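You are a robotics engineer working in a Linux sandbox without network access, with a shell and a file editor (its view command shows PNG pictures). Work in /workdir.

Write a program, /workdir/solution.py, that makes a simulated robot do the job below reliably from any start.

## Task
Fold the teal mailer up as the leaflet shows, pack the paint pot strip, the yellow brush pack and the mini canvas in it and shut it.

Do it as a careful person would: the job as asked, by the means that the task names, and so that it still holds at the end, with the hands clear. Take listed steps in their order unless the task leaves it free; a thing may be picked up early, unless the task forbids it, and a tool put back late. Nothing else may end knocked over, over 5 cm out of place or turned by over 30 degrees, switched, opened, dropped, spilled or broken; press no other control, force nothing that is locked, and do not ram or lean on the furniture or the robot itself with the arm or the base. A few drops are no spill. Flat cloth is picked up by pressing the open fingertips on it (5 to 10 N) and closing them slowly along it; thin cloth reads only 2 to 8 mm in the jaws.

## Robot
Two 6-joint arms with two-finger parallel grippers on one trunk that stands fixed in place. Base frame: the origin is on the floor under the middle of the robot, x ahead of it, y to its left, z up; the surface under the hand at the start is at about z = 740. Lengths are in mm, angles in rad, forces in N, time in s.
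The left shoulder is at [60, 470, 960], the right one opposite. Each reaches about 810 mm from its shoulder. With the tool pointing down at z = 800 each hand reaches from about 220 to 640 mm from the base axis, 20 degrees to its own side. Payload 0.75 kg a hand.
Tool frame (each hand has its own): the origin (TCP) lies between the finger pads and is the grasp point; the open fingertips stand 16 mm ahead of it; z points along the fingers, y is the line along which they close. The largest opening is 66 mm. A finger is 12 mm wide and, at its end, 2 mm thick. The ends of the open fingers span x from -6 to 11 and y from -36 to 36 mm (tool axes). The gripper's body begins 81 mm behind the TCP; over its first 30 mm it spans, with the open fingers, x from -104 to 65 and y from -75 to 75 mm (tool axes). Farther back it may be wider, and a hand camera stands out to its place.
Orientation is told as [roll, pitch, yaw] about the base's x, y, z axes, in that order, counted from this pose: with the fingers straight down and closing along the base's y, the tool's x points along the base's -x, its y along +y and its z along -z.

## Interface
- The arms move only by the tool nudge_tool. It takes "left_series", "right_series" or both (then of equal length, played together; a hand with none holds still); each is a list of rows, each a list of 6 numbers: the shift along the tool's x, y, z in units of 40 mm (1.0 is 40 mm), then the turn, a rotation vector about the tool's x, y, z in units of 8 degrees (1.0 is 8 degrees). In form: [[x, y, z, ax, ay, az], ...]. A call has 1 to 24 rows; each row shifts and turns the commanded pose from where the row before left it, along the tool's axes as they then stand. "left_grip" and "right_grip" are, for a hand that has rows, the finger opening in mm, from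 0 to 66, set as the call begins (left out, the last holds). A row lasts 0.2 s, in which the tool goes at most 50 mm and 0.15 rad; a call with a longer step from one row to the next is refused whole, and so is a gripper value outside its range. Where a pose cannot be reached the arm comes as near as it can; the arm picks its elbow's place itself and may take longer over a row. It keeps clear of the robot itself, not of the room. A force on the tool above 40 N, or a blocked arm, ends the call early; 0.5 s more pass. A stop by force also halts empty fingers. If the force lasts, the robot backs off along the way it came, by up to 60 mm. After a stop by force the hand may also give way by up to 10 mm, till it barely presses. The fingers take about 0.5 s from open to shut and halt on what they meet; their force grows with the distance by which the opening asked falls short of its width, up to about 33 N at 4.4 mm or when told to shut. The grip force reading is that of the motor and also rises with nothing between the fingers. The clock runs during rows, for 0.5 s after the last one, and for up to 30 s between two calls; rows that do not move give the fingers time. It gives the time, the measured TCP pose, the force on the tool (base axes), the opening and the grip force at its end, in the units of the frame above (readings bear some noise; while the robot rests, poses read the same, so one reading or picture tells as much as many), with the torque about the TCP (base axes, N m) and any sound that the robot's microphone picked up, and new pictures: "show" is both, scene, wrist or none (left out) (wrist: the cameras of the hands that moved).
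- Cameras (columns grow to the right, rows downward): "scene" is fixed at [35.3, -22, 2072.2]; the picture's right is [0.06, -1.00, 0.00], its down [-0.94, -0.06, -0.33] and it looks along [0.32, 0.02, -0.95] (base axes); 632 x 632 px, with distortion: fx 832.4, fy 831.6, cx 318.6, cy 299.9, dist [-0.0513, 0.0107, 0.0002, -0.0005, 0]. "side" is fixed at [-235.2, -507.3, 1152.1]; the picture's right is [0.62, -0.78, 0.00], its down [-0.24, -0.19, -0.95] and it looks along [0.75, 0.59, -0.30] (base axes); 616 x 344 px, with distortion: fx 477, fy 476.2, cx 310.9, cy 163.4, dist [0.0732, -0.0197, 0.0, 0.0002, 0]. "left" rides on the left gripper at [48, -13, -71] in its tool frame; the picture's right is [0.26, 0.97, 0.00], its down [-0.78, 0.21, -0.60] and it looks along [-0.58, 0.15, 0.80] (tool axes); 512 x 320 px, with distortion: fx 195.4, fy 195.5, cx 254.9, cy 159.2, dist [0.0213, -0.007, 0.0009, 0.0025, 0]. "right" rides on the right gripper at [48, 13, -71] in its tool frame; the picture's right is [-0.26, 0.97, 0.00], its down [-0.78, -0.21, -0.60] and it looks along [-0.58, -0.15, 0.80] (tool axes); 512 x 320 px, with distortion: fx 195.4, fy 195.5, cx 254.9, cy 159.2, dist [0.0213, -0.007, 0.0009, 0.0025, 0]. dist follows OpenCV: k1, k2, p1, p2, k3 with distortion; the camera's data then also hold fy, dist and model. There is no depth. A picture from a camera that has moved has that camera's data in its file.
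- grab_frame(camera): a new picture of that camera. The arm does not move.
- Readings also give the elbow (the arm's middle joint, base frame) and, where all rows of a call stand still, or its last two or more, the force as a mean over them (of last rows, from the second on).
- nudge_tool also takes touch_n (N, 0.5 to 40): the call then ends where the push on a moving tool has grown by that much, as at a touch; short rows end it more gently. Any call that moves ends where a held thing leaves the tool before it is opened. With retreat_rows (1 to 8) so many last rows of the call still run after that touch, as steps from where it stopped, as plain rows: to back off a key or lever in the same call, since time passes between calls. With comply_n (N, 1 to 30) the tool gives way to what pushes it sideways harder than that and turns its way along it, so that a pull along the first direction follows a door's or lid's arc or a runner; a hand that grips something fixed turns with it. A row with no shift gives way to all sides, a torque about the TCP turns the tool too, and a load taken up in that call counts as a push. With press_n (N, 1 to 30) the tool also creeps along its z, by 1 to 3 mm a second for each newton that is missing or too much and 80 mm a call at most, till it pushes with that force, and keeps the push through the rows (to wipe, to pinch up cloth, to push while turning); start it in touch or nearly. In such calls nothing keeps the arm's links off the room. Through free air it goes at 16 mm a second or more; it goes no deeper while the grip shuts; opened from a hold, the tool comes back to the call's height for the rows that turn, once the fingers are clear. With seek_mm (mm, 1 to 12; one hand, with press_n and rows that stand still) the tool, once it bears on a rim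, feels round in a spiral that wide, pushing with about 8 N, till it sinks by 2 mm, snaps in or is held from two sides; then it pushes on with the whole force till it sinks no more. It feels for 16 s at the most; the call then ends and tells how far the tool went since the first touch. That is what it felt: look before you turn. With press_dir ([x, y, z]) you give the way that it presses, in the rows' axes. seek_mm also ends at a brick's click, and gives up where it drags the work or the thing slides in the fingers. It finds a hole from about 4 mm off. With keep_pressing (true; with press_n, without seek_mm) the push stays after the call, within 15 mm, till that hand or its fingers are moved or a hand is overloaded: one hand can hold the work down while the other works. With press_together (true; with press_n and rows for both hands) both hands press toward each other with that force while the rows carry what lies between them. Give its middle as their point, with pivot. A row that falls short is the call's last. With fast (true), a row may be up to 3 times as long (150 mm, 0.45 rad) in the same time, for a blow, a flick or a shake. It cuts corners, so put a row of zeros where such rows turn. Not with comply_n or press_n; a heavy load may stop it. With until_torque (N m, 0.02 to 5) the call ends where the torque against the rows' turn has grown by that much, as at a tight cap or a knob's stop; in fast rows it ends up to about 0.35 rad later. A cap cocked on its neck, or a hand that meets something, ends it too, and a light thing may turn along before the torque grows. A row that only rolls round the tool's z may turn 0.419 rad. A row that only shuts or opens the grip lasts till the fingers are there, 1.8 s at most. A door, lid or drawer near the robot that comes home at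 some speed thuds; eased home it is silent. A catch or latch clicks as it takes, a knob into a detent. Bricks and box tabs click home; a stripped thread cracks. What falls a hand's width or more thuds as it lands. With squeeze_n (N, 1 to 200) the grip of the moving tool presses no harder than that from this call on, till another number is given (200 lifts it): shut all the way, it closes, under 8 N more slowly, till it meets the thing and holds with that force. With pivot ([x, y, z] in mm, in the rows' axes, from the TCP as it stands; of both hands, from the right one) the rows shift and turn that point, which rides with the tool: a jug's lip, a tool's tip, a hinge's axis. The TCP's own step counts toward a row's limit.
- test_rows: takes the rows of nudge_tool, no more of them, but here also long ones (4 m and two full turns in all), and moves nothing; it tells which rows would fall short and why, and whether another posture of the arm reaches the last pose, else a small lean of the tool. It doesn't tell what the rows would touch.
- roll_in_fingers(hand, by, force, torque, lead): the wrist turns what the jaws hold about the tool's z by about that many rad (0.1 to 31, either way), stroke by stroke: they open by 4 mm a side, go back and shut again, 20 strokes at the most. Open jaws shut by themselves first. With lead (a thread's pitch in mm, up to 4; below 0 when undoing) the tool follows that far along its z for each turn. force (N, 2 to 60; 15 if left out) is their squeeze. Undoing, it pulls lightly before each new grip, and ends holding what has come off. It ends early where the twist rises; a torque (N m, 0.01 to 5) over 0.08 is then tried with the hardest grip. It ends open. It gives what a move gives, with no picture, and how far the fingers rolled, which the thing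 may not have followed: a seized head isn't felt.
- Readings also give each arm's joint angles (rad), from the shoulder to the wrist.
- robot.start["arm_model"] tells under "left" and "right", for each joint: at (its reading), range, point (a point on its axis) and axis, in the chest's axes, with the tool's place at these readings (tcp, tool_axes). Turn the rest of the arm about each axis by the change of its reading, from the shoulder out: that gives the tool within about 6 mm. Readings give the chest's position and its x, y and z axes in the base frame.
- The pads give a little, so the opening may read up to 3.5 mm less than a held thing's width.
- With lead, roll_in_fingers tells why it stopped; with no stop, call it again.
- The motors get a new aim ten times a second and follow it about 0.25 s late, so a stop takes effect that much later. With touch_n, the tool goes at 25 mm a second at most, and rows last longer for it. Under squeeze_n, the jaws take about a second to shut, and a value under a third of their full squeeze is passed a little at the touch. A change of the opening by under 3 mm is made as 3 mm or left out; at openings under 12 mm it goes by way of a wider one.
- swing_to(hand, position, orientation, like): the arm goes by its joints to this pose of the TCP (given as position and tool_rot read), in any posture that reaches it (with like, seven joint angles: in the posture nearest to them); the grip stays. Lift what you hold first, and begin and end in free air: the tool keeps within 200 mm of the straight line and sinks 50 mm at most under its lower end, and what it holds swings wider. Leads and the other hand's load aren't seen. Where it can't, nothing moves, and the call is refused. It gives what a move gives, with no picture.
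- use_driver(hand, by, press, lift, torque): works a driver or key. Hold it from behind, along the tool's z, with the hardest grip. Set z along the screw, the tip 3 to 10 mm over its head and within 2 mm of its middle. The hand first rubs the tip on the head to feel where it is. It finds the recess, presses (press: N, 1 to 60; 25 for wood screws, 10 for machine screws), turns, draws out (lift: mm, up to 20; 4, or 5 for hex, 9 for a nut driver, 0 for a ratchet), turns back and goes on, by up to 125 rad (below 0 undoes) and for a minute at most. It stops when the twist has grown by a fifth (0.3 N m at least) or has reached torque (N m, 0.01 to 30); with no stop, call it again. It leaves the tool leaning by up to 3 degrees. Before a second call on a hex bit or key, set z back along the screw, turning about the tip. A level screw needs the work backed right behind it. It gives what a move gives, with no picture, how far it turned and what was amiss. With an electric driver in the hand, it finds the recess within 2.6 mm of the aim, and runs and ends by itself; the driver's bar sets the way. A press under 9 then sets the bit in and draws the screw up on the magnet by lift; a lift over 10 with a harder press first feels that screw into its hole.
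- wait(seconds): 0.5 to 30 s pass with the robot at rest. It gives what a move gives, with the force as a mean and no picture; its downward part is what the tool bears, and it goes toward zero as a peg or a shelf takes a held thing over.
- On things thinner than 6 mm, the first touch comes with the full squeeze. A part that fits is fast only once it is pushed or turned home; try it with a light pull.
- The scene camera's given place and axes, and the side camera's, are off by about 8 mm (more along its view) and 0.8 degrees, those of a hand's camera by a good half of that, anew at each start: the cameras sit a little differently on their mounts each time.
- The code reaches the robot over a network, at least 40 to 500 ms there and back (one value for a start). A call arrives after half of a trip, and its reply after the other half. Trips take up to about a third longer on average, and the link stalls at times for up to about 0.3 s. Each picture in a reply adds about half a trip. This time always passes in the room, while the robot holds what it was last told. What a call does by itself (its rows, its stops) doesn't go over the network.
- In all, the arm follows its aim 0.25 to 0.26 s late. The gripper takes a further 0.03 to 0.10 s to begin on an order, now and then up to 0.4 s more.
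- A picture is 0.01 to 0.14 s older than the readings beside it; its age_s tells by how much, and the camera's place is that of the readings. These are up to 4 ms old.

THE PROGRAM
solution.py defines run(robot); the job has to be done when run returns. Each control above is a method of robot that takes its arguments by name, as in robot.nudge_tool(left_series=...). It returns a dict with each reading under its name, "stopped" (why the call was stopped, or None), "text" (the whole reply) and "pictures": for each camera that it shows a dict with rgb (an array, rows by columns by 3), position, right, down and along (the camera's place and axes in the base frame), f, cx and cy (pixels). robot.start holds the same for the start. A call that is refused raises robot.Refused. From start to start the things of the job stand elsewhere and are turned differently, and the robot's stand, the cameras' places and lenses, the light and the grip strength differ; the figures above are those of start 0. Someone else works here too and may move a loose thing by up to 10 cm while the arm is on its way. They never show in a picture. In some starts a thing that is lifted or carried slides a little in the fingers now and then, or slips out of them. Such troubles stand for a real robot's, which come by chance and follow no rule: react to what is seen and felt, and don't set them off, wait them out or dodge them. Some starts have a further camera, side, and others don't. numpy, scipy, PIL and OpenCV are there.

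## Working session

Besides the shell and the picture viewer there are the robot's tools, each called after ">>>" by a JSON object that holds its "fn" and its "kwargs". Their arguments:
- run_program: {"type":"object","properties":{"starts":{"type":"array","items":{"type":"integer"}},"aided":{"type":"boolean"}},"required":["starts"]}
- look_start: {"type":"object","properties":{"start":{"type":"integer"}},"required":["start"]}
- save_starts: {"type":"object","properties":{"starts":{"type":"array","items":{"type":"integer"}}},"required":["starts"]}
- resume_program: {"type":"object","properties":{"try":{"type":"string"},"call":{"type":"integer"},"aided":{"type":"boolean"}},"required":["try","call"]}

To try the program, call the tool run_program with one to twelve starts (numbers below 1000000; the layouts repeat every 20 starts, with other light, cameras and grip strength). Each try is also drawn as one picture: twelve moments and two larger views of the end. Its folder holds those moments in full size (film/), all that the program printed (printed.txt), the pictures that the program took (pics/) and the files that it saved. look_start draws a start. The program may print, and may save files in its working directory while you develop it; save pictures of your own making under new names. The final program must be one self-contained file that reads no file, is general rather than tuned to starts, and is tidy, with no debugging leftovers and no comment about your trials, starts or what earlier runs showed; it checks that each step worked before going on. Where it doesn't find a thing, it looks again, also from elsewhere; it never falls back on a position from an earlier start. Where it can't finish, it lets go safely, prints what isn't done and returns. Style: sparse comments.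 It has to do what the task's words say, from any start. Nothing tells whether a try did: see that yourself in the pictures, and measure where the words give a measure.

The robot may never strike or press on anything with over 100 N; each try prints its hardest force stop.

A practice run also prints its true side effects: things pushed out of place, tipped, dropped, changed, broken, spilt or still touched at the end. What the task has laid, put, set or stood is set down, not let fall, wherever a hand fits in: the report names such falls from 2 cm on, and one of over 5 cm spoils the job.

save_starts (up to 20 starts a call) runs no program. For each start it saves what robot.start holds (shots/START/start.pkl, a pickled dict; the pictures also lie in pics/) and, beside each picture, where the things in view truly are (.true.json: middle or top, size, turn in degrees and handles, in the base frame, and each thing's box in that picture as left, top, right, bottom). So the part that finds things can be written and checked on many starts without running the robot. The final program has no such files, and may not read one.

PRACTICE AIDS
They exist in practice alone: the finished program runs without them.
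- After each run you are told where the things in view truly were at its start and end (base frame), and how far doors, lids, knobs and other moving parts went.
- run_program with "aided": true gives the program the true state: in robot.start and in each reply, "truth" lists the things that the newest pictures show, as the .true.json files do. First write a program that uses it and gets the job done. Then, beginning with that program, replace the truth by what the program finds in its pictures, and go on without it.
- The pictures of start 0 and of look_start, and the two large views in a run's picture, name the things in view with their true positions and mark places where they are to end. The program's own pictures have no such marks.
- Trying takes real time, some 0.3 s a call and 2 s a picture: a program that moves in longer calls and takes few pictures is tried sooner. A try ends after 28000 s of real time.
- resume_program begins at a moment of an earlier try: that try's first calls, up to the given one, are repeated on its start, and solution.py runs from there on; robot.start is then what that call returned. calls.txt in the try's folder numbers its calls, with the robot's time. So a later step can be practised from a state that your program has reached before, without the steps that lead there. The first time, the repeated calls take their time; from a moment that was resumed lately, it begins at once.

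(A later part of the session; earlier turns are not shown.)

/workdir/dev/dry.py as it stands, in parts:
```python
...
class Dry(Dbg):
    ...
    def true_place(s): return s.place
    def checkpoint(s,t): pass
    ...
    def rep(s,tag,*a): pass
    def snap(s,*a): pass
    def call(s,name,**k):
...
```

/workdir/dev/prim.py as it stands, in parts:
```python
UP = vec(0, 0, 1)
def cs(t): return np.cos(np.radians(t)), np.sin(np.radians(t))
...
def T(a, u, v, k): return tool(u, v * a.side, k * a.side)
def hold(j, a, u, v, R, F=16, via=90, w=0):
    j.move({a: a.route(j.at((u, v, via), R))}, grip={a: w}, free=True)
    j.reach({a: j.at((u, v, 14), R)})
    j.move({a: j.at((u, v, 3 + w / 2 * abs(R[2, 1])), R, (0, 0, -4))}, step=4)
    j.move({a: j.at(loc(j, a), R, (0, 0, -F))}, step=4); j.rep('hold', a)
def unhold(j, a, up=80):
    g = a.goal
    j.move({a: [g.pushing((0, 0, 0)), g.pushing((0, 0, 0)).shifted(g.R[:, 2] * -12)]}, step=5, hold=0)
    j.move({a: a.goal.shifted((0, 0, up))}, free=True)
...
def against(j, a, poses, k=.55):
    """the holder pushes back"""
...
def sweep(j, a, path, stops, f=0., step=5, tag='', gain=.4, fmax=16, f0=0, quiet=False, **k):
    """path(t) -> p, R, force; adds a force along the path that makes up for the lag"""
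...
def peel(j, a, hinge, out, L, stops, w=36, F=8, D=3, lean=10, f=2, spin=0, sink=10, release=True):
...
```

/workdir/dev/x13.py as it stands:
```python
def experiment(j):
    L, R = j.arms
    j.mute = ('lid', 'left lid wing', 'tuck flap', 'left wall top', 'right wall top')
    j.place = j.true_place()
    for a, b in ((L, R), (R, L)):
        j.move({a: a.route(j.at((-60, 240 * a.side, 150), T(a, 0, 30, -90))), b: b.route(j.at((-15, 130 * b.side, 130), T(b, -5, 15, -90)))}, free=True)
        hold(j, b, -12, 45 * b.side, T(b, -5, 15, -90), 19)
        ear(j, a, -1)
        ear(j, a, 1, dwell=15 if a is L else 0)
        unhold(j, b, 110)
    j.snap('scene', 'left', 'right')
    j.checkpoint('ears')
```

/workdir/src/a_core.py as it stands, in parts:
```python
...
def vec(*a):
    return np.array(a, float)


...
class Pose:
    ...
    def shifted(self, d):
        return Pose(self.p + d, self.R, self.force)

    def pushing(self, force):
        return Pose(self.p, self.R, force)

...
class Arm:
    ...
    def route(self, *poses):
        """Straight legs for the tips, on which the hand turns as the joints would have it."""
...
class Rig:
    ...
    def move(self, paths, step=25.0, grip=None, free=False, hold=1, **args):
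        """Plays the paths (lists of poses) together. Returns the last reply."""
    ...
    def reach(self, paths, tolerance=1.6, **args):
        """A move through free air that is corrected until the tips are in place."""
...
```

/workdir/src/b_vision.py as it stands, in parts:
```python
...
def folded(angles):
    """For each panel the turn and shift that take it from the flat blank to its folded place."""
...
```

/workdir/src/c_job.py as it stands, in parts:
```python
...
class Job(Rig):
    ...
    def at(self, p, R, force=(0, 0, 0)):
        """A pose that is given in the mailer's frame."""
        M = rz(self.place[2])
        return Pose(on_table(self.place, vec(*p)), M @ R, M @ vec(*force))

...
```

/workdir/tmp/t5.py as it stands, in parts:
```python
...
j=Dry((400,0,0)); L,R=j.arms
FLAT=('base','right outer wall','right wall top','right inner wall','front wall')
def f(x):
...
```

```bash
cd /workdir; cat runs/031_start16/lines.txt | head -30; ls runs/031_start16/pics | tail -8; cat dev/mont.py
```

```text
170 hold R [-11.6 -45.7   5.5] e[ 0.1 -0.2  0.2] F[-2 -1 21] w0 | box [1. 1. 0.] t0 z0 bw=71 fw=79 lfe=-2 rbe=-4 rfe=-2
172 left front ear 20 f 2.0 lag -0.6 L [-56.6 141.4  28.6] e[ 0.2 -0.8  1.3] F[-4  1  2] w0 | box [1. 1. 0.] t0 z0 bw=71 fw=85 lbe=-4 lfe=20 rbe=-4 rfe=-2
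173 left front ear 60 f 1.7 lag -0.9 L [-32.2 126.2  32.9] e[ 0.6 -0.5  0.7] F[-3  3  2] w0 | box [1. 1. 0.] t0 z0 bw=71 fw=85 lbe=-4 lfe=57 rbe=-4 rfe=-2
174 left front ear 100 f 1.4 lag 0.6 L [-23.2  98.1  34.9] e[0.8 0.5 1. ] F[-2  2  2] w0 | box [1. 1. 0.] t0 z0 bw=71 fw=77 lbe=-4 lfe=100 rbe=-4 rfe=-2
175 left front ear 130 f 1.6 lag -0.8 L [-31.6  75.4  32.6] e[-0.6 -0.7  0.1] F[-2  2  2] w0 | box [1. 1. 0.] t0 z0 bw=71 fw=73 lbe=-4 lfe=131 rbe=-4 rfe=-2
176 left front ear 150 f 1.3 lag -0.3 L [-41.4  63.9  29.8] e[ 0.4 -0.9 -0.5] F[2 0 1] w0 | box [1. 1. 0.] t0 z0 bw=71 fw=72 lbe=-4 lfe=149 rbe=-4 rfe=-2
177 back 65 f 0.0 lag -1.6 L [-29.3 122.5  33.6] e[ 1.3 -1.   1. ] F[ 4 -2 -3] w0 | box [1. 1. 0.] t0 z0 bw=71 fw=71 lbe=-4 lfe=78 rbe=-4 rfe=-2
178 off box [1. 1. 0.] t0 z0 bw=71 fw=71 lbe=-4 lfe=78 rbe=-4 rfe=-2
182 left back ear 20 f 2.0 lag -2.7 L [ 58.6 139.4  28. ] e[-2.1 -3.   0.5] F[ 6 -2 -4] w0 | box [1. 1. 0.] t0 z0 bw=82 fw=71 lbe=25 lfe=78 rbe=-4 rfe=-2
183 left back ear 60 f 0.9 lag 0.4 L [ 38.3 126.8  36.4] e[ 1.2 -0.1  0.8] F[ 5  0 -3] w0 | box [1. 1. 0.] t0 z0 bw=82 fw=71 lbe=56 lfe=78 rbe=-4 rfe=-2
184 left back ear 100 f 1.1 lag -1.8 L [26.8 95.6 39.1] e[-1.7 -1.9  0.6] F[-3  3  3] w0 | box [1. 1. 0.] t0 z0 bw=74 fw=71 lbe=103 lfe=78 rbe=-4 rfe=-2
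185 left back ear 130 f 0.4 lag 3.0 L [36.3 80.2 34.7] e[ 0.7  4.4 -1.3] F[-4  7  2] w0 | box [1. 1. 0.] t0 z0 bw=68 fw=71 lbe=124 lfe=78 rbe=-4 rfe=-2
186 left back ear 150 f 1.6 lag 0.8 L [51.5 74.5 30. ] e[ 5.4 10.  -2.5] F[-5  8  1] w0 | box [ 4.   0.1 -2. ] t0 z0 bw=65 fw=71 lbe=137 lfe=78 rbe=-4 rfe=-2
188 back 65 f 0.0 lag 0.4 L [ 36.5 123.7  38.4] e[ 1.5 -0.   2.2] F[-2  1  2] w0 | box [ 5.  -0.9 -2. ] t0 z0 bw=66 fw=71 lbe=82 lfe=78 rbe=-4 rfe=-2
189 off box [ 5.  -0.9 -2. ] t0 z0 bw=66 fw=71 lbe=82 rbe=-4 rfe=-2
198 hold L [-12.4  46.4   6.8] e[ 0.1 -0.1 -0.1] F[ 2 -3 22] w0 | box [ 5.  -0.9 -2. ] t0 z0 bw=66 fw=71 lbe=82 lfe=77 rfe=-2
201 right front ear 20 f 2.0 lag -1.2 R [ -59.8 -142.2   28.6] e[0.9 0.2 1.1] F[-4 -2  3] w0 | box [ 5.  -0.9 -2. ] t0 z0 bw=66 fw=83 lbe=82 lfe=77 rbe=-4 rfe=19
202 right front ear 60 f 1.5 lag 1.4 R [ -37.9 -127.9   34.3] e[-0.8 -0.9 -1.3] F[-3 -3  1] w0 | box [ 5.  -0.9 -2. ] t0 z0 bw=66 fw=82 lbe=82 lfe=77 rbe=-4 rfe=51
203 right front ear 100 f 2.1 lag 0.3 R [-29.2 -97.9  38.2] e[-0.8 -0.4 -0.3] F[-4 -3  2] w0 | box [ 5.  -0.9 -2. ] t0 z0 bw=66 fw=76 lbe=82 lfe=77 rbe=-4 rfe=100
204 right front ear 130 f 2.2 lag -1.6 R [-36.6 -74.6  35.6] e[-1.1  1.1 -0.5] F[-2 -3  3] w0 | box [ 5.  -0.9 -2. ] t0 z0 bw=66 fw=71 lbe=82 lfe=77 rbe=-4 rfe=134
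205 right front ear 150 f 1.6 lag -2.2 R [-47.4 -62.9  31.4] e[-1.2  1.7 -1. ] F[2 0 2] w0 | box [ 5.  -0.9 -2. ] t0 z0 bw=66 fw=71 lbe=82 lfe=77 rbe=-4 rfe=155
206 back 65 f 0.0 lag -0.9 R [ -34.9 -122.9   37.3] e[0.1 0.8 1. ] F[ 3  3 -4] w0 | box [ 5.  -0.9 -2. ] t0 z0 bw=66 fw=70 lbe=82 lfe=77 rbe=-4 rfe=81
207 off box [ 5.  -0.9 -2. ] t0 z0 bw=66 fw=70 lbe=82 lfe=77 rbe=-4 rfe=81
211 right back ear 20 f 2.0 lag -2.8 R [  60.8 -139.2   27.7] e[-2.3  3.3  0.3] F[ 6  1 -3] w0 | box [ 5.  -0.9 -2. ] t0 z0 bw=83 fw=70 lbe=82 lfe=77 rbe=21 rfe=81
212 right back ear 60 f 0.9 lag -0.2 R [  40.8 -126.2   37.4] e[0.8 0.8 0.1] F[ 4  0 -4] w0 | box [ 5.  -0.9 -2. ] t0 z0 bw=83 fw=70 lbe=82 lfe=77 rbe=55 rfe=80
213 right back ear 100 f 0.8 lag -2.3 R [ 28.7 -95.   39.2] e[-2.9  2.5 -1.9] F[-4 -3  3] w0 | box [ 5.  -0.9 -2. ] t0 z0 bw=74 fw=70 lbe=82 lfe=77 rbe=106 rfe=80
214 right back ear 130 f 0.0 lag 3.0 R [ 40.4 -81.7  32.8] e[ 1.8 -6.2 -5.2] F[-5 -6  2] w0 | box [ 6.   0.1 -2. ] t0 z0 bw=69 fw=70 lbe=82 lfe=77 rbe=126 rfe=80
215 right back ear 150 f 1.2 lag -1.0 R [ 54.5 -73.3  28. ] e[ 5.5 -8.9 -5.5] F[-6 -8  2] w0 | box [10.   2.2  1. ] t0 z0 bw=66 fw=70 lbe=82 lfe=77 rbe=138 rfe=80
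216 back 65 f 0.0 lag -0.4 R [  36.7 -123.6   36. ] e[-1.3  0.3 -2.3] F[0 1 1] w0 | box [10.   2.2  1. ] t0 z0 bw=70 fw=70 lbe=82 lfe=77 rbe=72 rfe=80 rlw=1
217 off box [10.   2.2  1. ] t0 z0 bw=70 fw=70 lbe=82 lfe=77 rbe=72 rlw=1
264_right.json
264_right.png
267_scene.json
267_scene.png
268_left.json
268_left.png
269_right.json
269_right.png
import sys,cv2,numpy as np
# mont.py out cols scale files...
out,cols,sc=sys.argv[1],int(sys.argv[2]),float(sys.argv[3])
ims=[]
for f in sys.argv[4:]:
    crop=None
    if ':' in f: f,crop=f.split(':'); crop=[int(x) for x in crop.split(',')]
    im=cv2.imread(f)
    if im is None: continue
    if crop: im=im[crop[1]:crop[3],crop[0]:crop[2]]
    im=cv2.resize(im,None,fx=sc,fy=sc,interpolation=cv2.INTER_CUBIC if sc>1 else cv2.INTER_AREA)
    im=(255*(im/255.)**0.75).astype(np.uint8)
    cv2.putText(im,f.split('/')[-1][:-4],(3,14),0,0.5,(0,255,255),1)
    ims.append(im)
rows=[]
for i in range(0,len(ims),cols):
    r=ims[i:i+cols];H=max(a.shape[0] for a in r)
    rows.append(np.hstack([np.pad(a,((0,H-a.shape[0]),(0,2),(0,0))) for a in r]))
W=max(r.shape[1] for r in rows)
cv2.imwrite(out,np.vstack([np.pad(r,((0,2),(0,W-r.shape[1]),(0,0))) for r in rows]))
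```

View /workdir/runs/031_start16/film.png

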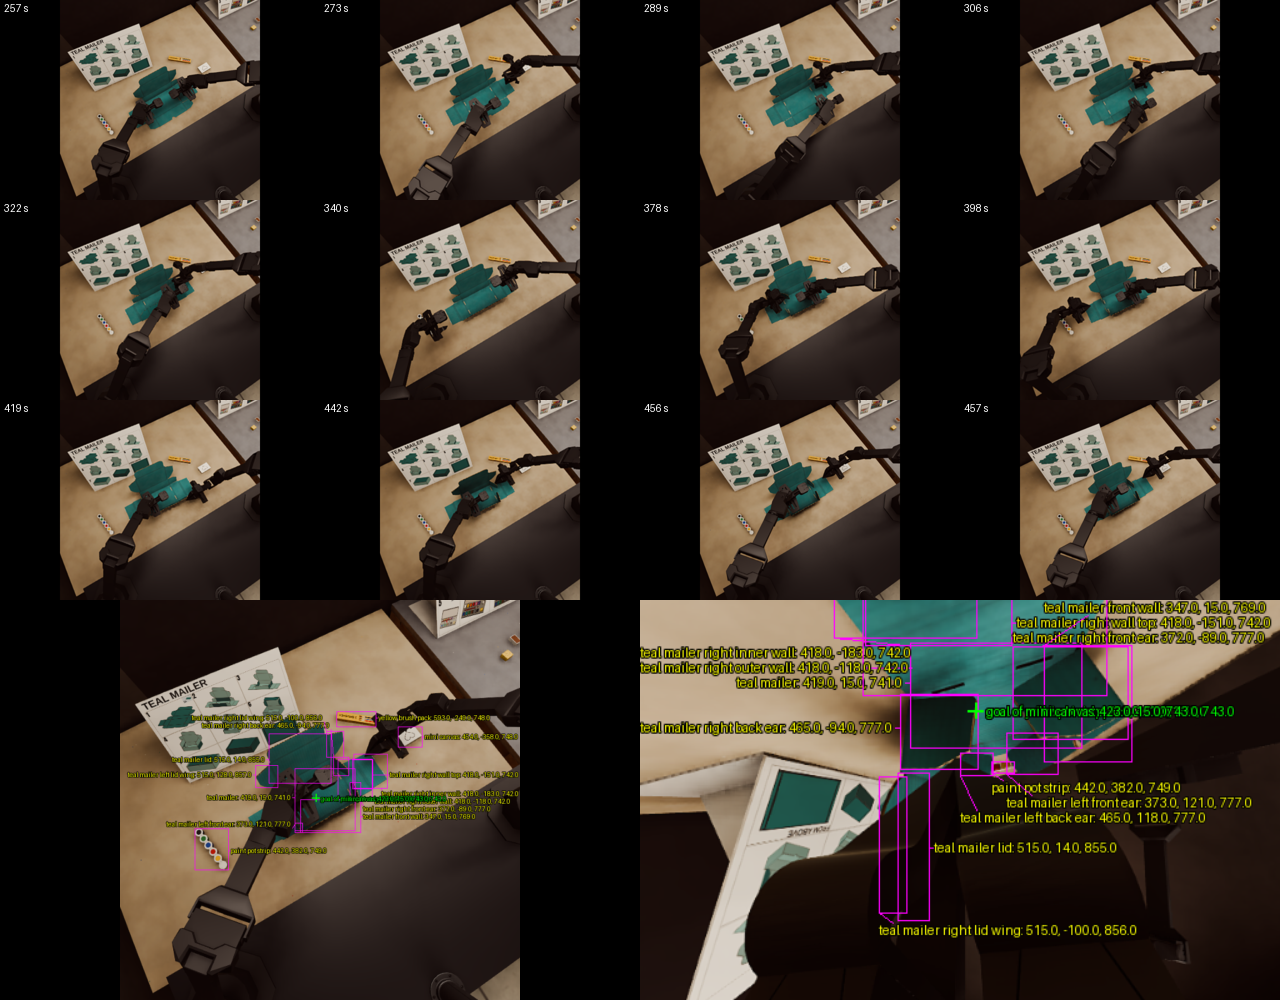

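```bash
cd /workdir; cat >> dev/prim.py <<'E'
def inner_point(a, al, be, r, u=-10):
    n = a.name
    M, o = folded({n + ' outer wall': al, n + ' wall top': be / 2, n + ' inner wall': be / 2})[n + ' inner wall']
    return M @ vec(u, a.side * (169.1 + r), -.5) + o
def roll(j, a, u=-10):
    s = a.side
    def pose(p, w, lu, lv, F=(0, 0, 0)):
        R = T(a, lu, lv, 0); y = R[:, 1] * np.sign(R[1, 1] * s)
        return j.at(p + y * (w / 2 + 2), R, vec(*F) * vec(1, s, 1))
    P = lambda al, be, r=35: inner_point(a, al, be, r, u)
    p = P(0, 30, 40)
    j.reach({a: a.route(pose(p + vec(0, 40 * s, 25), 0, 0, 50)) + [pose(p + vec(0, 22 * s, 0), 0, 0, 50)]}, grip={a: 0}, tolerance=3); j.rep('scoop', a)
    steps = [([(0, 40, 0, 0, 50), (15, 40, 0, -3, 46), (30, 40, 0, -6, 40)], 0), ([(45, 40, 0, -10, 32), (62, 40, 0, -15, 22)], 0), ([(80, 42, 30, -20, 12)], 30), ([(90, 50, 60, -20, 5)], 60), ([(92, 70, 60, -20, 0), (92, 90, 60, -20, 0)], 60)]
    for ks, w in steps:
        j.move(against(j, a, [pose(P(al, be), w, lu, lv, (0, -2, 0)) for al, be, w, lu, lv in ks]), grip={a: w}, step=10, show='wrist'); j.rep('roll %d %d' % ks[-1][:2], a)
    j.snap('scene')
    for w, z in ((56, 48), (44, 36), (32, 28), (20, 22), (0, 20)):
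        R = T(a, -20, 0, 0)
        j.move({a: j.at((u, s * (107 - max(w, 12) / 2), z), R, (0, 0, -4))}, grip={a: w}, step=6, hold=2, show='wrist'); j.rep('close %d' % w, a)
    j.move({a: a.goal.pushing((0, 0, 0))}, hold=3, show='wrist'); j.rep('shut', a)
    j.move({a: a.goal}, grip={a: 30}, hold=3, show='wrist'); j.rep('open', a)
    j.move({a: a.goal.shifted(a.goal.R[:, 2] * -90)}, step=10, show='wrist'); j.rep('up', a)
E
cat > dev/x14.py <<'E'
def experiment(j):
    L, R = j.arms
    j.mute = ('lid', 'left lid wing', 'right lid wing', 'tuck flap', 'right wall top', 'right back ear', 'right front ear')
    j.place = j.true_place()
    a, b = L, R
    j.move({a: a.route(j.at((-20, 220 * a.side, 150), T(a, 0, 10, 0))), b: b.route(j.at((-15, 130 * b.side, 130), T(b, -20, 15, 0)))}, free=True)
    hold(j, b, -12, 55 * b.side, T(b, -20, 15, 0), 19)
    peel(j, a, (-8, 165.8 * a.side, 1.35), (0, a.side), 61, [0, 15, 35, 55, 78], F=10)
    j.checkpoint('peeled')
    roll(j, a)
    unhold(j, b, 110)
    j.snap('scene', 'left', 'right')
    j.checkpoint('lwall')
E
dev/mk x14; python3 dev/dry.py "[(419,15,0)]"; dev/mk x14 runs/031_start16/state_ears.txt; cat dev/hand.py
```

```text
17 roll 775   left J5min 24 jump 14 elbow 111 J46 71
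18 roll 775   left J5min 25 jump 17 elbow 105 J46 56
done (419, 15, 0) 30
from scipy.spatial import ConvexHull
def boxpts(x0,x1,y0,y1,z0,z1): return np.array([[x,y,z] for x in (x0,x1) for y in (y0,y1) for z in (z0,z1)],float)
def hand_parts(side,w):
    P={}
    for s in (1,-1):
        P['f%+d'%s]=np.array([[x,s*(w/2+y),z] for z,xs,ys in ((16,(-3,9),(0,2)),(-44,(-24,27),(0,23)),(-81,(-24,27),(0,26))) for x in xs for y in ys],float)
    P['rail']=boxpts(-25,25,-75,75,-95,-78)
    P['d405']=boxpts(-106,-55,-22,22,-150,-100)
    P['mount']=boxpts(-60,0,-15,15,-150,-120)
    P['cam']=boxpts(42,65,-13*side-9,-13*side+9,-90,-68)
    P['wrist']=boxpts(-28,28,-28,28,-228,-95)
    return P
_C={}
def hand_geo(side,w):
    k=side,round(w)
    if k not in _C:
        G={}
        for n,P in hand_parts(side,round(w)).items():
            h=ConvexHull(P); E={tuple(sorted((s[i],s[(i+1)%3]))) for s in h.simplices for i in range(3)}
            G[n]=(np.concatenate([np.linspace(P[a],P[b],max(2,int(norm(P[a]-P[b])/6))) for a,b in E]),h.equations)
        _C[k]=G
    return _C[k]
def clearances(poses,widths,place=None,angles=None):
    """poses: {arm: Pose}; returns {label: distance}"""
    out={};W={}
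    for a,ps in poses.items():
        o=ps.p-ps.R@TIP; W[a]={n:(o+P@ps.R.T,E,o,ps.R) for n,(P,E) in hand_geo(a.side,widths[a]).items()}
        for n,(P,E,o,R) in W[a].items():
            L=a.name[0].upper()+'.'+n
            out[L+'/table']=P[:,2].min()-TABLE
            out[L+'/stand']=np.maximum(P[:,0]-175,P[:,2]-833).min()
            if angles is not None:
                for pn,S in panel_points(place,angles).items():
                    X=(S-o)@R; out[L+'/'+pn]=(X@E[:,:3].T+E[:,3]).max(1).min()-1.35
    if len(W)==2:
        A,B=W.values()
        for n,(P,E,o,R) in A.items():
            for m,(P2,E2,o2,R2) in B.items():
                out['L.%s/R.%s'%(n,m)]=min((((P-o2)@R2)@E2[:,:3].T+E2[:,3]).max(1).min(),(((P2-o)@R)@E[:,:3].T+E[:,3]).max(1).min())
    return out
_PP={}
def panel_points(place,angles):
    if not _PP:
        for n,p in PANELS.items():
            poly=p.outline; lo,hi=poly.min(0),poly.max(0)
            g=np.array([(u,v) for u in np.arange(lo[0],hi[0],5) for v in np.arange(lo[1],hi[1],5) if cv2.pointPolygonTest(poly.astype(np.float32),(u,v),False)>0]).reshape(-1,2)
            g=np.r_[g,along_polygon(poly,2)[0]]; _PP[n]=np.c_[g,np.full(len(g),1.35)]
    F=folded(angles)
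    return {n:on_table(place,P@F[n][0].T+F[n][1]) for n,P in _PP.items()}
```

>>> {"fn": "resume_program", "kwargs": {"try": "031_start16", "call": 222, "aided": true}}

```text
start 16: the program ran to its end; ended at 533 s after 37 calls; force stops 0; side effects: kit box left inner is still touched; picture: runs/032_start16/film.png
truly, at the start (base frame, mm): teal mailer middle [350.0, -20.0, 741.0], turned -93.0 degrees; paint pot strip middle [442.0, 382.0, 749.0], turned 10.0 degrees; teal mailer inside top [354.0, -20.0, 743.0], turned -93.0 degrees; yellow brush pack middle [593.0, -249.0, 748.0], turned 50.0 degrees; mini canvas middle [454.0, -358.0, 748.0], turned 92.0 degrees; teal mailer left wall top middle [360.0, 146.0, 741.0], turned to 0.0 degrees (shut 90.0, open 0.0); teal mailer left inner wall middle [362.0, 178.0, 741.0], turned to 0.0 degrees (shut 90.0, open 0.0); teal mailer left outer wall middle [358.0, 113.0, 741.0], turned to 0.0 degrees (shut 90.0, open 0.0); teal mailer left back ear middle [447.0, 102.0, 741.0], turned to 0.0 degrees (shut 90.0, open 0.0); teal mailer left front ear middle [268.0, 112.0, 741.0], turned to -0.0 degrees (shut 90.0, open 0.0); teal mailer left lid wing middle [538.0, 83.0, 741.0], turned to 0.0 degrees (shut 90.0, open 0.0); teal mailer back wall middle [441.0, -25.0, 741.0], turned to -0.0 degrees (shut 90.0, open 0.0); teal mailer right wall top middle [341.0, -185.0, 741.0], turned to 0.0 degrees (shut 90.0, open 0.0); teal mailer right inner wall middle [339.0, -218.0, 741.0], turned to 0.0 degrees (shut 90.0, open 0.0); teal mailer right outer wall middle [343.0, -153.0, 741.0], turned to 0.0 degrees (shut 90.0, open 0.0); teal mailer right back ear middle [433.0, -152.0, 741.0], turned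 to 0.0 degrees (shut 90.0, open 0.0)
truly, at the end (base frame, mm): teal mailer middle [406.0, 24.0, 741.0], turned -86.0 degrees; paint pot strip middle [443.0, 381.0, 749.0], turned 11.0 degrees; teal mailer inside top [410.0, 24.0, 743.0], turned -86.0 degrees; yellow brush pack middle [593.0, -249.0, 748.0], turned 50.0 degrees; mini canvas middle [454.0, -358.0, 748.0], turned 92.0 degrees; teal mailer left inner wall middle [400.0, 118.0, 810.0], turned to 71.5 degrees (shut 90.0, open 0.0); teal mailer left wall top middle [398.0, 146.0, 801.0], turned to 26.3 degrees (shut 90.0, open 0.0); teal mailer left front ear middle [356.0, 124.0, 776.0], turned to 82.8 degrees (shut 90.0, open 0.0); teal mailer left outer wall middle [398.0, 137.0, 769.0], turned to 70.4 degrees (shut 90.0, open 0.0); teal mailer left back ear middle [442.0, 130.0, 776.0], turned to 82.7 degrees (shut 90.0, open 0.0); teal mailer left lid wing middle [487.0, 144.0, 858.0], turned to 2.7 degrees (shut 90.0, open 0.0); teal mailer right lid wing middle [504.0, -83.0, 858.0], turned to 1.0 degrees (shut 90.0, open 0.0); teal mailer front wall middle [337.0, 19.0, 770.0], turned to 73.9 degrees (shut 90.0, open 0.0); teal mailer lid middle [496.0, 30.0, 857.0], turned to 4.8 degrees (shut 90.0, open 0.0); teal mailer right front ear middle [370.0, -83.0, 776.0], turned to 80.3 degrees (shut 90.0, open 0.0); teal mailer tuck flap middle [513.0, 32.0, 941.0], turned to -0.9 degrees (shut 90.0, open 0.0)
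truly, parts that move: teal mailer left wall top turns from 90 (shut) to 0 (open) degrees: 0 at the start, 0 to 48.8 on the way, 26.3 at the end; teal mailer left inner wall turns from 90 (shut) to 0 (open) degrees: 0 at the start, 0 to 108.6 on the way, 71.5 at the end; teal mailer left outer wall turns from 90 (shut) to 0 (open) degrees: 0 at the start, 0 to 93.2 on the way, 70.4 at the end; teal mailer left back ear turns from 90 (shut) to 0 (open) degrees: 0 at the start, -4.2 to 138 on the way, 82.7 at the end; teal mailer left front ear turns from 90 (shut) to 0 (open) degrees: -0 at the start, -1.6 to 149.1 on the way, 82.8 at the end; teal mailer left lid wing turns from 90 (shut) to 0 (open) degrees: 0 at the start, 0 to 2.8 on the way, 2.7 at the end; teal mailer back wall turns from 90 (shut) to 0 (open) degrees: -0 at the start, -0 to 82.8 on the way, 73.8 at the end; teal mailer right wall top turns from 90 (shut) to 0 (open) degrees: 0 at the start, 0 to 0.8 on the way, 0.6 at the end
38 peel 78 f 2.2 lag 3.6 L [ -9.2 161.9  59.5] e[-1.4  2.4 -5.9] F[-4  7  3] w36 | box [ 1. -1. -1.] t0 z0 bw=70 fw=70 lbe=82 lfe=77 liw=13 low=9 lwt=49
239 off box [ 1. -1. -1.] t0 z0 bw=70 fw=70 lbe=82 lfe=77 liw=3 lwt=22
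239 checkpoint peeled
240 scoop L [ -9. 229.  20.] e[1.  1.3 0. ] F[-4  2  6] w0 | box [ 1. -1. -1.] t0 z0 bw=70 fw=70 lfe=77 liw=3 lwt=22
241 roll 30 40 L [-10.6 174.8  67.5] e[-0.7  0.8  0.4] F[ 1  2 -3] w0 | box [ 1. -1. -1.] t0 z0 bw=70 fw=70 lbe=82 lfe=77 liw=10 low=21 lwt=42
242 roll 62 40 L [ -9.9 126.7  95.1] e[-0.  -1.6  0.9] F[-4  4  1] w0 | box [ 1. -1. -1.] t0 z0 bw=70 fw=70 lbe=82 lfe=77 liw=11 low=54 lwt=46
243 roll 80 42 L [-10.  107.5  96.8] e[-0.6 -4.3  3.4] F[-3  4  3] w30 | box [ 1. -1. -1.] t0 z0 bw=70 fw=70 lbe=84 lfe=84 liw=9 low=76 lwt=43
244 roll 90 50 L [-10.2 101.   91. ] e[-0.7 -5.7  3.2] F[-3  4  2] w60 | box [ 1. -1. -1.] t0 z0 bw=70 fw=70 lbe=91 lfe=92 liw=12 low=88 lwt=45
245 roll 92 90 L [-10.7  86.7  69.6] e[-0.7 -6.5  3.9] F[-2  5  4] w60 | box [ 1. -1. -1.] t0 z0 bw=70 fw=70 lbe=102 lfe=102 liw=48 low=93 lwt=41
246 snap box [ 1. -1. -1.] t0 z0 bw=70 fw=70 lbe=102 lfe=102 liw=48 low=93 lwt=41
247 close 56 L [-6.4 77.4 53.4] e[ 3.6 -1.6  5.4] F[-3  6 11] w55 | box [ 1. -1. -1.] t0 z0 bw=70 fw=70 lbe=98 lfe=98 liw=84 low=93 lwt=25
248 close 44 L [-6. 78. 50.] e[ 4. -7. 14.] F[-2  0 20] w48 | box [ 1. -1. -1.] t0 z0 bw=71 fw=70 lbe=94 lfe=94 liw=96 low=92 lwt=18
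249 close 32 L [-5.7 79.3 48.7] e[  4.3 -11.7  20.7] F[-3  0 26] w46 | box [ 1. -1. -1.] t0 z0 bw=71 fw=71 lbe=93 lfe=93 liw=102 low=91 lwt=15
250 close 20 L [-5.6 80.3 47.5] e[  4.4 -16.7  25.5] F[-4 -1 30] w44 | box [ 1. -1. -1.] t0 z0 bw=71 fw=71 lbe=91 lfe=91 liw=105 low=90 lwt=15
251 close 0 L [-5.5 82.  47.6] e[  4.5 -19.   27.6] F[ 0 -4 18] w42 | box [ 1. -1. -1.] t0 z0 bw=72 fw=72 lbe=89 lfe=89 liw=106 low=90 lwt=15
252 shut L [-5.5 83.1 47.5] e[  4.5 -17.9  27.5] F[-4  2 12] w41 | box [ 1. -1. -1.] t0 z0 bw=72 fw=72 lbe=89 lfe=89 liw=107 low=90 lwt=16
253 open L [-5.3 84.8 47.1] e[  4.7 -16.2  27.1] F[-5  3 14] w37 | box [ 1. -1. -1.] t0 z0 bw=74 fw=73 lbe=89 lfe=89 liw=109 low=90 lwt=18
254 STOP stopped in row 7 (left hand): the held thing left the tool; the commanded pose is now the measured one | 
254 up L [-32.1 100.5  79.4] e[0. 0. 0.] F[ 0 -1  0] w29 | box [-13.   9.   4.] t0 z0 bw=74 fw=74 lbe=83 lfe=83 liw=71 low=71 lwt=26 row=1
259 snap box [-13.   9.   4.] t0 z0 bw=74 fw=74 lbe=83 lfe=83 liw=72 low=70 lwt=26
259 checkpoint lwall
```

```bash
cd /workdir; head -14 runs/032_start16/lines.txt; ls runs/032_start16/pics/*.png | tail -24 | xargs -n1 basename | tr '\n' ' '
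```

```text
230 hold R [-11.4 -56.1   6.1] e[ 0.4 -0.3  0.1] F[-3 -3 26] w0 | box [ 1. -0.  0.] t0 z0 bw=70 fw=70
234 in L [ -7.8 207.8   5.7] e[ 0.2 -1.2  0.3] F[ 0  7 15] w37 | box [ 1. -0.  0.] t0 z0 bw=70 fw=70 lbe=82 lfe=77
235 peel 15 f 2.0 lag -0.4 L [ -5.5 205.7  21.9] e[ 2.3 -0.1  0.4] F[-1  9 -3] w38 | box [ 1. -0. -1.] t0 z0 bw=70 fw=70 lbe=82 lfe=77 liw=5 low=3 lwt=5
236 peel 35 f 1.9 lag 1.6 L [ -5.2 198.9  40.2] e[ 2.6  2.1 -0.5] F[ 0  8 -1] w37 | box [ 1. -1. -1.] t0 z0 bw=70 fw=70 lbe=82 lfe=77 liw=13 low=4 lwt=13
237 peel 55 f 2.4 lag -0.7 L [ -6.1 180.9  55.6] e[ 1.7 -0.9 -0.1] F[ 0  4 -1] w37 | box [ 1. -1. -1.] t0 z0 bw=70 fw=70 lbe=82 lfe=77 liw=15 lwt=41
238 peel 78 f 2.2 lag 3.6 L [ -9.2 161.9  59.5] e[-1.4  2.4 -5.9] F[-4  7  3] w36 | box [ 1. -1. -1.] t0 z0 bw=70 fw=70 lbe=82 lfe=77 liw=13 low=9 lwt=49
239 off box [ 1. -1. -1.] t0 z0 bw=70 fw=70 lbe=82 lfe=77 liw=3 lwt=22
239 checkpoint peeled
240 scoop L [ -9. 229.  20.] e[1.  1.3 0. ] F[-4  2  6] w0 | box [ 1. -1. -1.] t0 z0 bw=70 fw=70 lfe=77 liw=3 lwt=22
241 roll 30 40 L [-10.6 174.8  67.5] e[-0.7  0.8  0.4] F[ 1  2 -3] w0 | box [ 1. -1. -1.] t0 z0 bw=70 fw=70 lbe=82 lfe=77 liw=10 low=21 lwt=42
242 roll 62 40 L [ -9.9 126.7  95.1] e[-0.  -1.6  0.9] F[-4  4  1] w0 | box [ 1. -1. -1.] t0 z0 bw=70 fw=70 lbe=82 lfe=77 liw=11 low=54 lwt=46
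243 roll 80 42 L [-10.  107.5  96.8] e[-0.6 -4.3  3.4] F[-3  4  3] w30 | box [ 1. -1. -1.] t0 z0 bw=70 fw=70 lbe=84 lfe=84 liw=9 low=76 lwt=43
244 roll 90 50 L [-10.2 101.   91. ] e[-0.7 -5.7  3.2] F[-3  4  2] w60 | box [ 1. -1. -1.] t0 z0 bw=70 fw=70 lbe=91 lfe=92 liw=12 low=88 lwt=45
245 roll 92 90 L [-10.7  86.7  69.6] e[-0.7 -6.5  3.9] F[-2  5  4] w60 | box [ 1. -1. -1.] t0 z0 bw=70 fw=70 lbe=102 lfe=102 liw=48 low=93 lwt=41
289_left.png 289_right.png 291_left.png 291_right.png 292_left.png 292_right.png 293_left.png 293_right.png 294_left.png 294_right.png 295_left.png 295_right.png 296_scene.png 297_left.png 298_left.png 299_left.png 300_left.png 301_left.png 302_left.png 303_left.png 304_left.png 307_scene.png 308_left.png 309_right.png 
```

```bash
cd /workdir/runs/032_start16/pics; python3 /workdir/dev/mont.py /workdir/tmp/m.png 3 0.9 293_left.png 295_left.png 297_left.png 299_left.png 302_left.png 308_left.png 293_right.png 295_right.png 309_right.png
```

```text
(no output)
```

View /workdir/tmp/m.png

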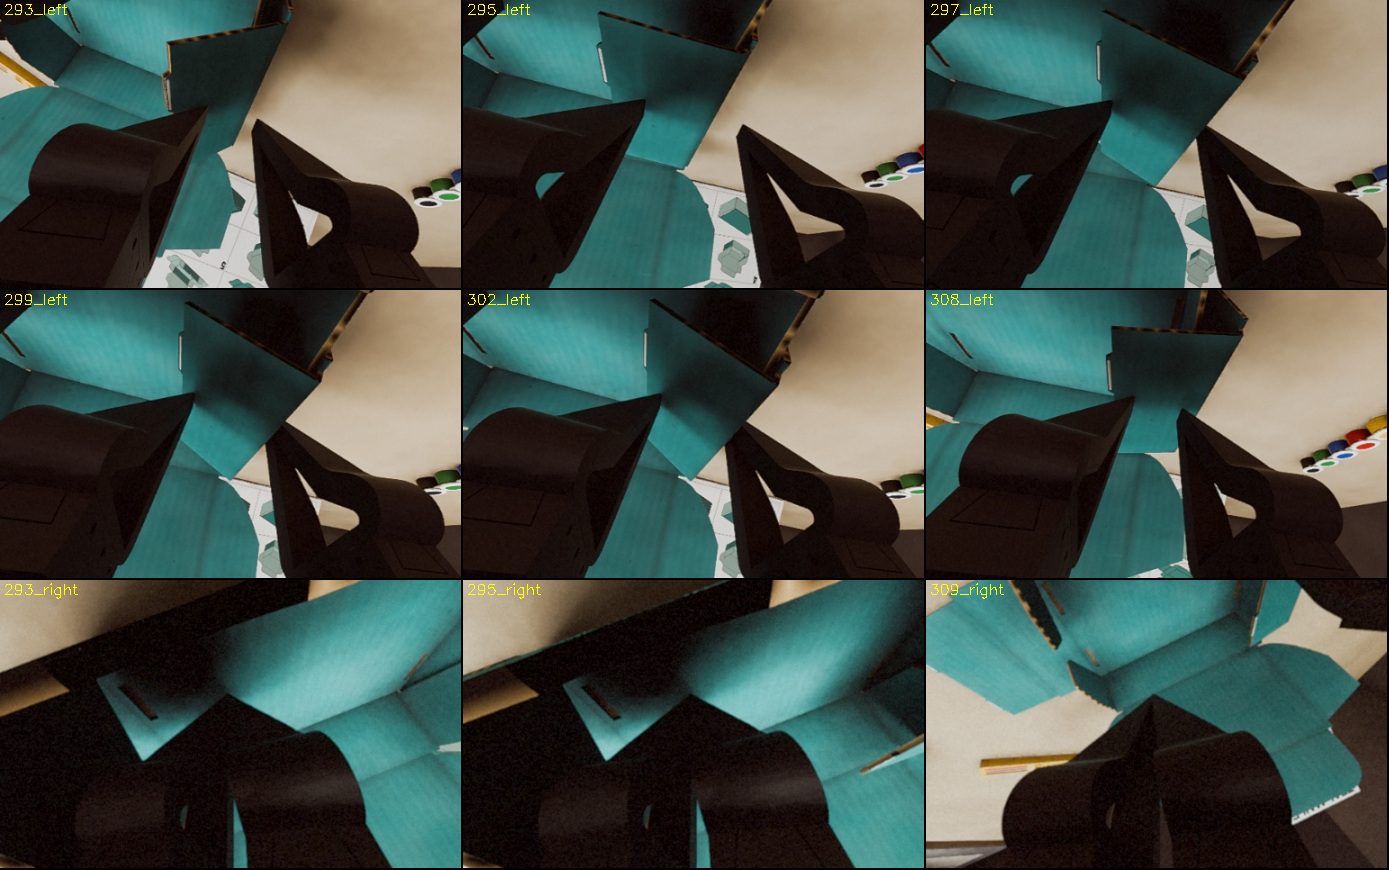

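```bash
cd /workdir; cat > dev/x15.py <<'E'
def experiment(j):
    L, R = j.arms
    j.place = j.true_place()
    j.mute = ('lid', 'left back ear', 'right back ear', 'left lid wing', 'tuck flap', 'left wall top', 'right wall top')
    hold(j, R, 25, -126, T(R, 0, 28, 0), 19, via=50)
    V = -72
    Rr = T(L, -13, 20, -90); off = Rr[:, 1] * np.sign(Rr[0, 1]) * 18
    def path(t):
        rad = vec(-cs(t)[0], 0, cs(t)[1]); nrm = vec(cs(t)[1], 0, cs(t)[0])
        p = vec(-61.5, V, 1.35) + off - 1.35 * nrm
        p = p + (rad * 58.5 + vec(.26, 0, -.97) * 13 if t < 75 else rad * 45.5)
        return p, Rr, -rad * np.interp(t, [15, 28, 60, 90, 150], [0, 7, 6, 3, 3])
    p = path(60)[0]
    j.reach({L: [j.at(p + vec(-14, 0, 42), Rr), j.at(p + vec(-8, 0, 0), Rr)]}, step=10); j.rep('scoop', L)
    for dwell in (5, 10, 15, 30, 60):
        sweep(j, L, path, [70, 115, 148], f=5, tag='front', show='wrist', quiet=True)
        t0 = time.time()
        for k in range(0, dwell, 30): j.call('wait', seconds=min(30, dwell))
        j.rep('dwelt %d (%.0f s real)' % (dwell, time.time() - t0), L)
        sweep(j, L, lambda t: path(t)[:2] + (UP * 0,), [148, 70], f=0, tag='back', fmax=0, show='wrist')
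    for k in range(2):
        j.call('wait', seconds=30); j.snap('left')
E
dev/mk x15 runs/030_start16/state_front.txt
```

```text
(no output)
```

>>> {"fn": "resume_program", "kwargs": {"try": "030_start16", "call": 165, "aided": true}}

```text
start 16: the program ran to its end; ended at 582 s after 33 calls; force stops 0; side effects: kit box right side is still touched; picture: runs/033_start16/film.png
truly, at the start (base frame, mm): teal mailer middle [350.0, -20.0, 741.0], turned -93.0 degrees; paint pot strip middle [442.0, 382.0, 749.0], turned 10.0 degrees; teal mailer inside top [354.0, -20.0, 743.0], turned -93.0 degrees; yellow brush pack middle [593.0, -249.0, 748.0], turned 50.0 degrees; mini canvas middle [454.0, -358.0, 748.0], turned 92.0 degrees; teal mailer left wall top middle [360.0, 146.0, 741.0], turned to 0.0 degrees (shut 90.0, open 0.0); teal mailer left inner wall middle [362.0, 178.0, 741.0], turned to 0.0 degrees (shut 90.0, open 0.0); teal mailer left outer wall middle [358.0, 113.0, 741.0], turned to 0.0 degrees (shut 90.0, open 0.0); teal mailer left back ear middle [447.0, 102.0, 741.0], turned to 0.0 degrees (shut 90.0, open 0.0); teal mailer left front ear middle [268.0, 112.0, 741.0], turned to -0.0 degrees (shut 90.0, open 0.0); teal mailer left lid wing middle [538.0, 83.0, 741.0], turned to 0.0 degrees (shut 90.0, open 0.0); teal mailer back wall middle [441.0, -25.0, 741.0], turned to -0.0 degrees (shut 90.0, open 0.0); teal mailer right wall top middle [341.0, -185.0, 741.0], turned to 0.0 degrees (shut 90.0, open 0.0); teal mailer right inner wall middle [339.0, -218.0, 741.0], turned to 0.0 degrees (shut 90.0, open 0.0); teal mailer right outer wall middle [343.0, -153.0, 741.0], turned to 0.0 degrees (shut 90.0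, open 0.0); teal mailer right back ear middle [433.0, -152.0, 741.0], turned to 0.0 degrees (shut 90.0, open 0.0)
truly, at the end (base frame, mm): teal mailer middle [415.0, 9.0, 741.0], turned -90.0 degrees; paint pot strip middle [442.0, 382.0, 749.0], turned 10.0 degrees; teal mailer inside top [419.0, 9.0, 743.0], turned -90.0 degrees; yellow brush pack middle [593.0, -249.0, 748.0], turned 50.0 degrees; mini canvas middle [454.0, -358.0, 748.0], turned 92.0 degrees; teal mailer right outer wall middle [414.0, -124.0, 741.0], turned to -0.0 degrees (shut 90.0, open 0.0); teal mailer right wall top middle [414.0, -157.0, 742.0], turned to 0.7 degrees (shut 90.0, open 0.0); teal mailer right back ear middle [486.0, -119.0, 768.0], turned to -4.0 degrees (shut 90.0, open 0.0); teal mailer right inner wall middle [414.0, -189.0, 742.0], turned to -0.0 degrees (shut 90.0, open 0.0); teal mailer right front ear middle [346.0, -118.0, 769.0], turned to -9.5 degrees (shut 90.0, open 0.0); teal mailer front wall middle [352.0, 9.0, 771.0], turned to 86.9 degrees (shut 90.0, open 0.0); teal mailer right lid wing middle [509.0, -105.0, 857.0], turned to 0.2 degrees (shut 90.0, open 0.0); teal mailer back wall middle [486.0, 8.0, 770.0], turned to 71.0 degrees (shut 90.0, open 0.0); teal mailer lid middle [510.0, 8.0, 855.0], turned to 5.1 degrees (shut 90.0, open 0.0); teal mailer left front ear middle [348.0, 136.0, 769.0], turned to -9.5 degrees (shut 90.0, open 0.0); teal mailer left outer wall middle [416.0, 142.0, 742.0], turned to -0.0 degrees (shut 90.0, open 0.0)
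truly, parts that move: teal mailer left wall top turns from 90 (shut) to 0 (open) degrees: 0 at the start, 0 to 0 on the way, 0 at the end; teal mailer left inner wall turns from 90 (shut) to 0 (open) degrees: 0 at the start, 0 to 0 on the way, 0 at the end; teal mailer left outer wall turns from 90 (shut) to 0 (open) degrees: 0 at the start, 0 to 0.1 on the way, -0 at the end; teal mailer left back ear turns from 90 (shut) to 0 (open) degrees: 0 at the start, 0 to 0 on the way, 0 at the end; teal mailer left front ear turns from 90 (shut) to 0 (open) degrees: -0 at the start, -22.3 to -0 on the way, -9.5 at the end; teal mailer left lid wing turns from 90 (shut) to 0 (open) degrees: 0 at the start, 0 to 0 on the way, 0 at the end; teal mailer back wall turns from 90 (shut) to 0 (open) degrees: -0 at the start, -0 to 71.2 on the way, 71 at the end; teal mailer right wall top turns from 90 (shut) to 0 (open) degrees: 0 at the start, 0 to 0.8 on the way, 0.7 at the end
169 hold R [  24.5 -125.7    4.6] e[ 0.2 -0.3 -0.1] F[ 0 -1 24] w0 | box [1. 2. 0.] t0 z0 bw=71 fw=79 lfe=-2 rfe=-2
173 scoop L [-78.5 -70.8  42.8] e[0.5 0.5 0.1] F[ 2 -5 -2] w36 | box [1. 2. 0.] t0 z0 bw=71 fw=79 lfe=-2 rfe=-2
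175 front 148 f 5.3 lag 6.5 L [-14.2 -72.6  33. ] e[-8.1 -1.3  2.4] F[-10  13  14] w37 | box [3.  0.1 0. ] t0 z0 bw=71 fw=140 lfe=-6 rfe=-6
176 dwelt 5 (3 s real) L [-12.8 -72.6  31.6] e[-6.7 -1.3  1. ] F[-8 10 12] w37 | box [ 3.  -0.9  0. ] t0 z0 bw=71 fw=144 lfe=-16 rfe=-16
177 back 70 f 0.0 lag -2.1 L [-60.7 -73.1  50.1] e[ 1.2 -1.8  2.9] F[ 5 -6 -2] w36 | box [ 3.  -0.9  0. ] t0 z0 bw=71 fw=84 lfe=-4 rfe=-4
179 front 148 f 5.3 lag 5.7 L [-13.  -71.   32.7] e[-6.9  0.3  2.2] F[-9 15 16] w37 | box [ 3.  -0.9  0. ] t0 z0 bw=71 fw=141 lfe=-7 rfe=-8
180 dwelt 10 (5 s real) L [-11.2 -71.2  30.6] e[-5.1  0.1 -0. ] F[-8 10 13] w37 | box [ 3.  -0.9  0. ] t0 z0 bw=71 fw=146 lfe=-22 rfe=-22
181 back 70 f 0.0 lag -1.8 L [-60.6 -72.5  49.1] e[ 1.2 -1.2  1.9] F[ 3 -7 -2] w36 | box [ 3.  -0.9  0. ] t0 z0 bw=71 fw=87 lfe=-9 rfe=-9
183 front 148 f 4.9 lag 4.0 L [-12.  -71.   31.5] e[-5.9  0.3  0.9] F[-10  14  14] w37 | box [ 4.  -1.9  1. ] t0 z0 bw=71 fw=143 lfe=-13 rfe=-13
184 dwelt 15 (8 s real) L [-10.5 -71.3  30.2] e[-4.4  0.  -0.4] F[-6  9 11] w37 | box [ 4.  -1.9  1. ] t0 z0 bw=71 fw=146 lfe=-22 rfe=-22
185 back 70 f 0.0 lag -2.0 L [-60.3 -73.3  48.8] e[ 1.5 -2.   1.5] F[ 5 -8 -2] w36 | box [ 4.  -1.9  1. ] t0 z0 bw=71 fw=87 lfe=-10 rfe=-10
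187 front 148 f 5.0 lag 3.8 L [-12.1 -71.6  31.2] e[-6.  -0.4  0.6] F[-10  14  13] w37 | box [ 4.  -1.9  1. ] t0 z0 bw=71 fw=143 lfe=-13 rfe=-13
188 dwelt 30 (16 s real) L [-10.4 -72.7  30. ] e[-4.3 -1.4 -0.6] F[-7  9 11] w37 | box [ 5.1 -2.9  1. ] t0 z0 bw=71 fw=146 lfe=-22 rfe=-22
189 back 70 f 0.0 lag -2.0 L [-60.1 -73.9  48.1] e[ 1.8 -2.6  0.9] F[ 3 -6 -2] w36 | box [ 5.1 -2.9  1. ] t0 z0 bw=71 fw=87 lfe=-10 rfe=-10
191 front 148 f 4.8 lag 3.5 L [-13.3 -71.5  30. ] e[-7.2 -0.2 -0.6] F[-10  13  13] w37 | box [ 5.1 -2.9  1. ] t0 z0 bw=71 fw=142 lfe=-12 rfe=-12
193 dwelt 60 (29 s real) L [-11.5 -73.   29.1] e[-5.4 -1.7 -1.5] F[-5  5 10] w37 | box [ 6.1 -3.9  1. ] t0 z0 bw=71 fw=145 lfe=-20 rfe=-20
194 back 70 f 0.0 lag -2.9 L [-59.5 -72.9  49.4] e[ 2.3 -1.6  2.1] F[ 4 -7 -2] w36 | box [ 6.1 -3.9  1. ] t0 z0 bw=71 fw=87 lfe=-10 rfe=-10
196 snap box [ 6.1 -3.9  1. ] t0 z0 bw=71 fw=87 lfe=-10 rfe=-10
198 snap box [ 6.1 -3.9  1. ] t0 z0 bw=71 fw=87 lfe=-10 rfe=-10
```

```bash
cd /workdir; cat >> dev/prim.py <<'E'
def erect(j, a, end, top=94, dwell=5, start=55):
    s = a.side; wall = {1: 'back', -1: 'front'}[end] + ' wall'
    R = T(a, 22, 52, -90) if end > 0 else T(a, -8, 30, -90)
    def path(t):
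        M, o = folded({wall: t})[wall]; n = -M[:, 2]
        return M @ vec(end * 100, s * 84, 1.35) + o + n * (1.35 + 2 * abs(n @ R[:, 1]) + 6 * abs(n @ R[:, 0])), R, UP * 0
    p = path(start)[0]
    j.reach({a: a.route(j.at(p - R[:, 2] * 70 + UP * 10, R)) + [j.at(p, R)]}, grip={a: 0}, tolerance=3); j.rep('at', a)
    sweep(j, a, path, [start, 80, top], f=2, step=5, tag=wall, show='wrist', fmax=9)
    j.call('wait', seconds=dwell); j.snap(a.name)
    sweep(j, a, path, [top, 62], f=0, step=10, tag='back', fmax=0, show='wrist')
    j.move({a: a.goal.shifted(a.goal.R[:, 2] * -80)}, free=True, show='wrist'); j.rep('off')
E
cat > dev/x16.py <<'E'
def experiment(j):
    L, R = j.arms
    j.mute = ('left lid wing', 'right lid wing', 'tuck flap', 'right wall top', 'right back ear', 'right front ear')
    j.place = j.true_place()
    a, b = L, R
    j.move({a: a.route(j.at((-20, 220 * a.side, 150), T(a, 0, 10, 0))), b: b.route(j.at((-15, 130 * b.side, 130), T(b, -20, 15, 0)))}, free=True)
    hold(j, b, -12, 55 * b.side, T(b, -20, 15, 0), 19)
    erect(j, a, 1)
    j.move({a: j.at((-20, 220 * a.side, 130), a.goal.R)}, free=True)
    erect(j, a, -1)
    j.checkpoint('erect')
E
dev/mk x16; python3 dev/dry.py "[(419,15,0)]"; dev/mk x16 runs/031_start16/state_ears.txt
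```

```text
done (419, 15, 0) 19
```

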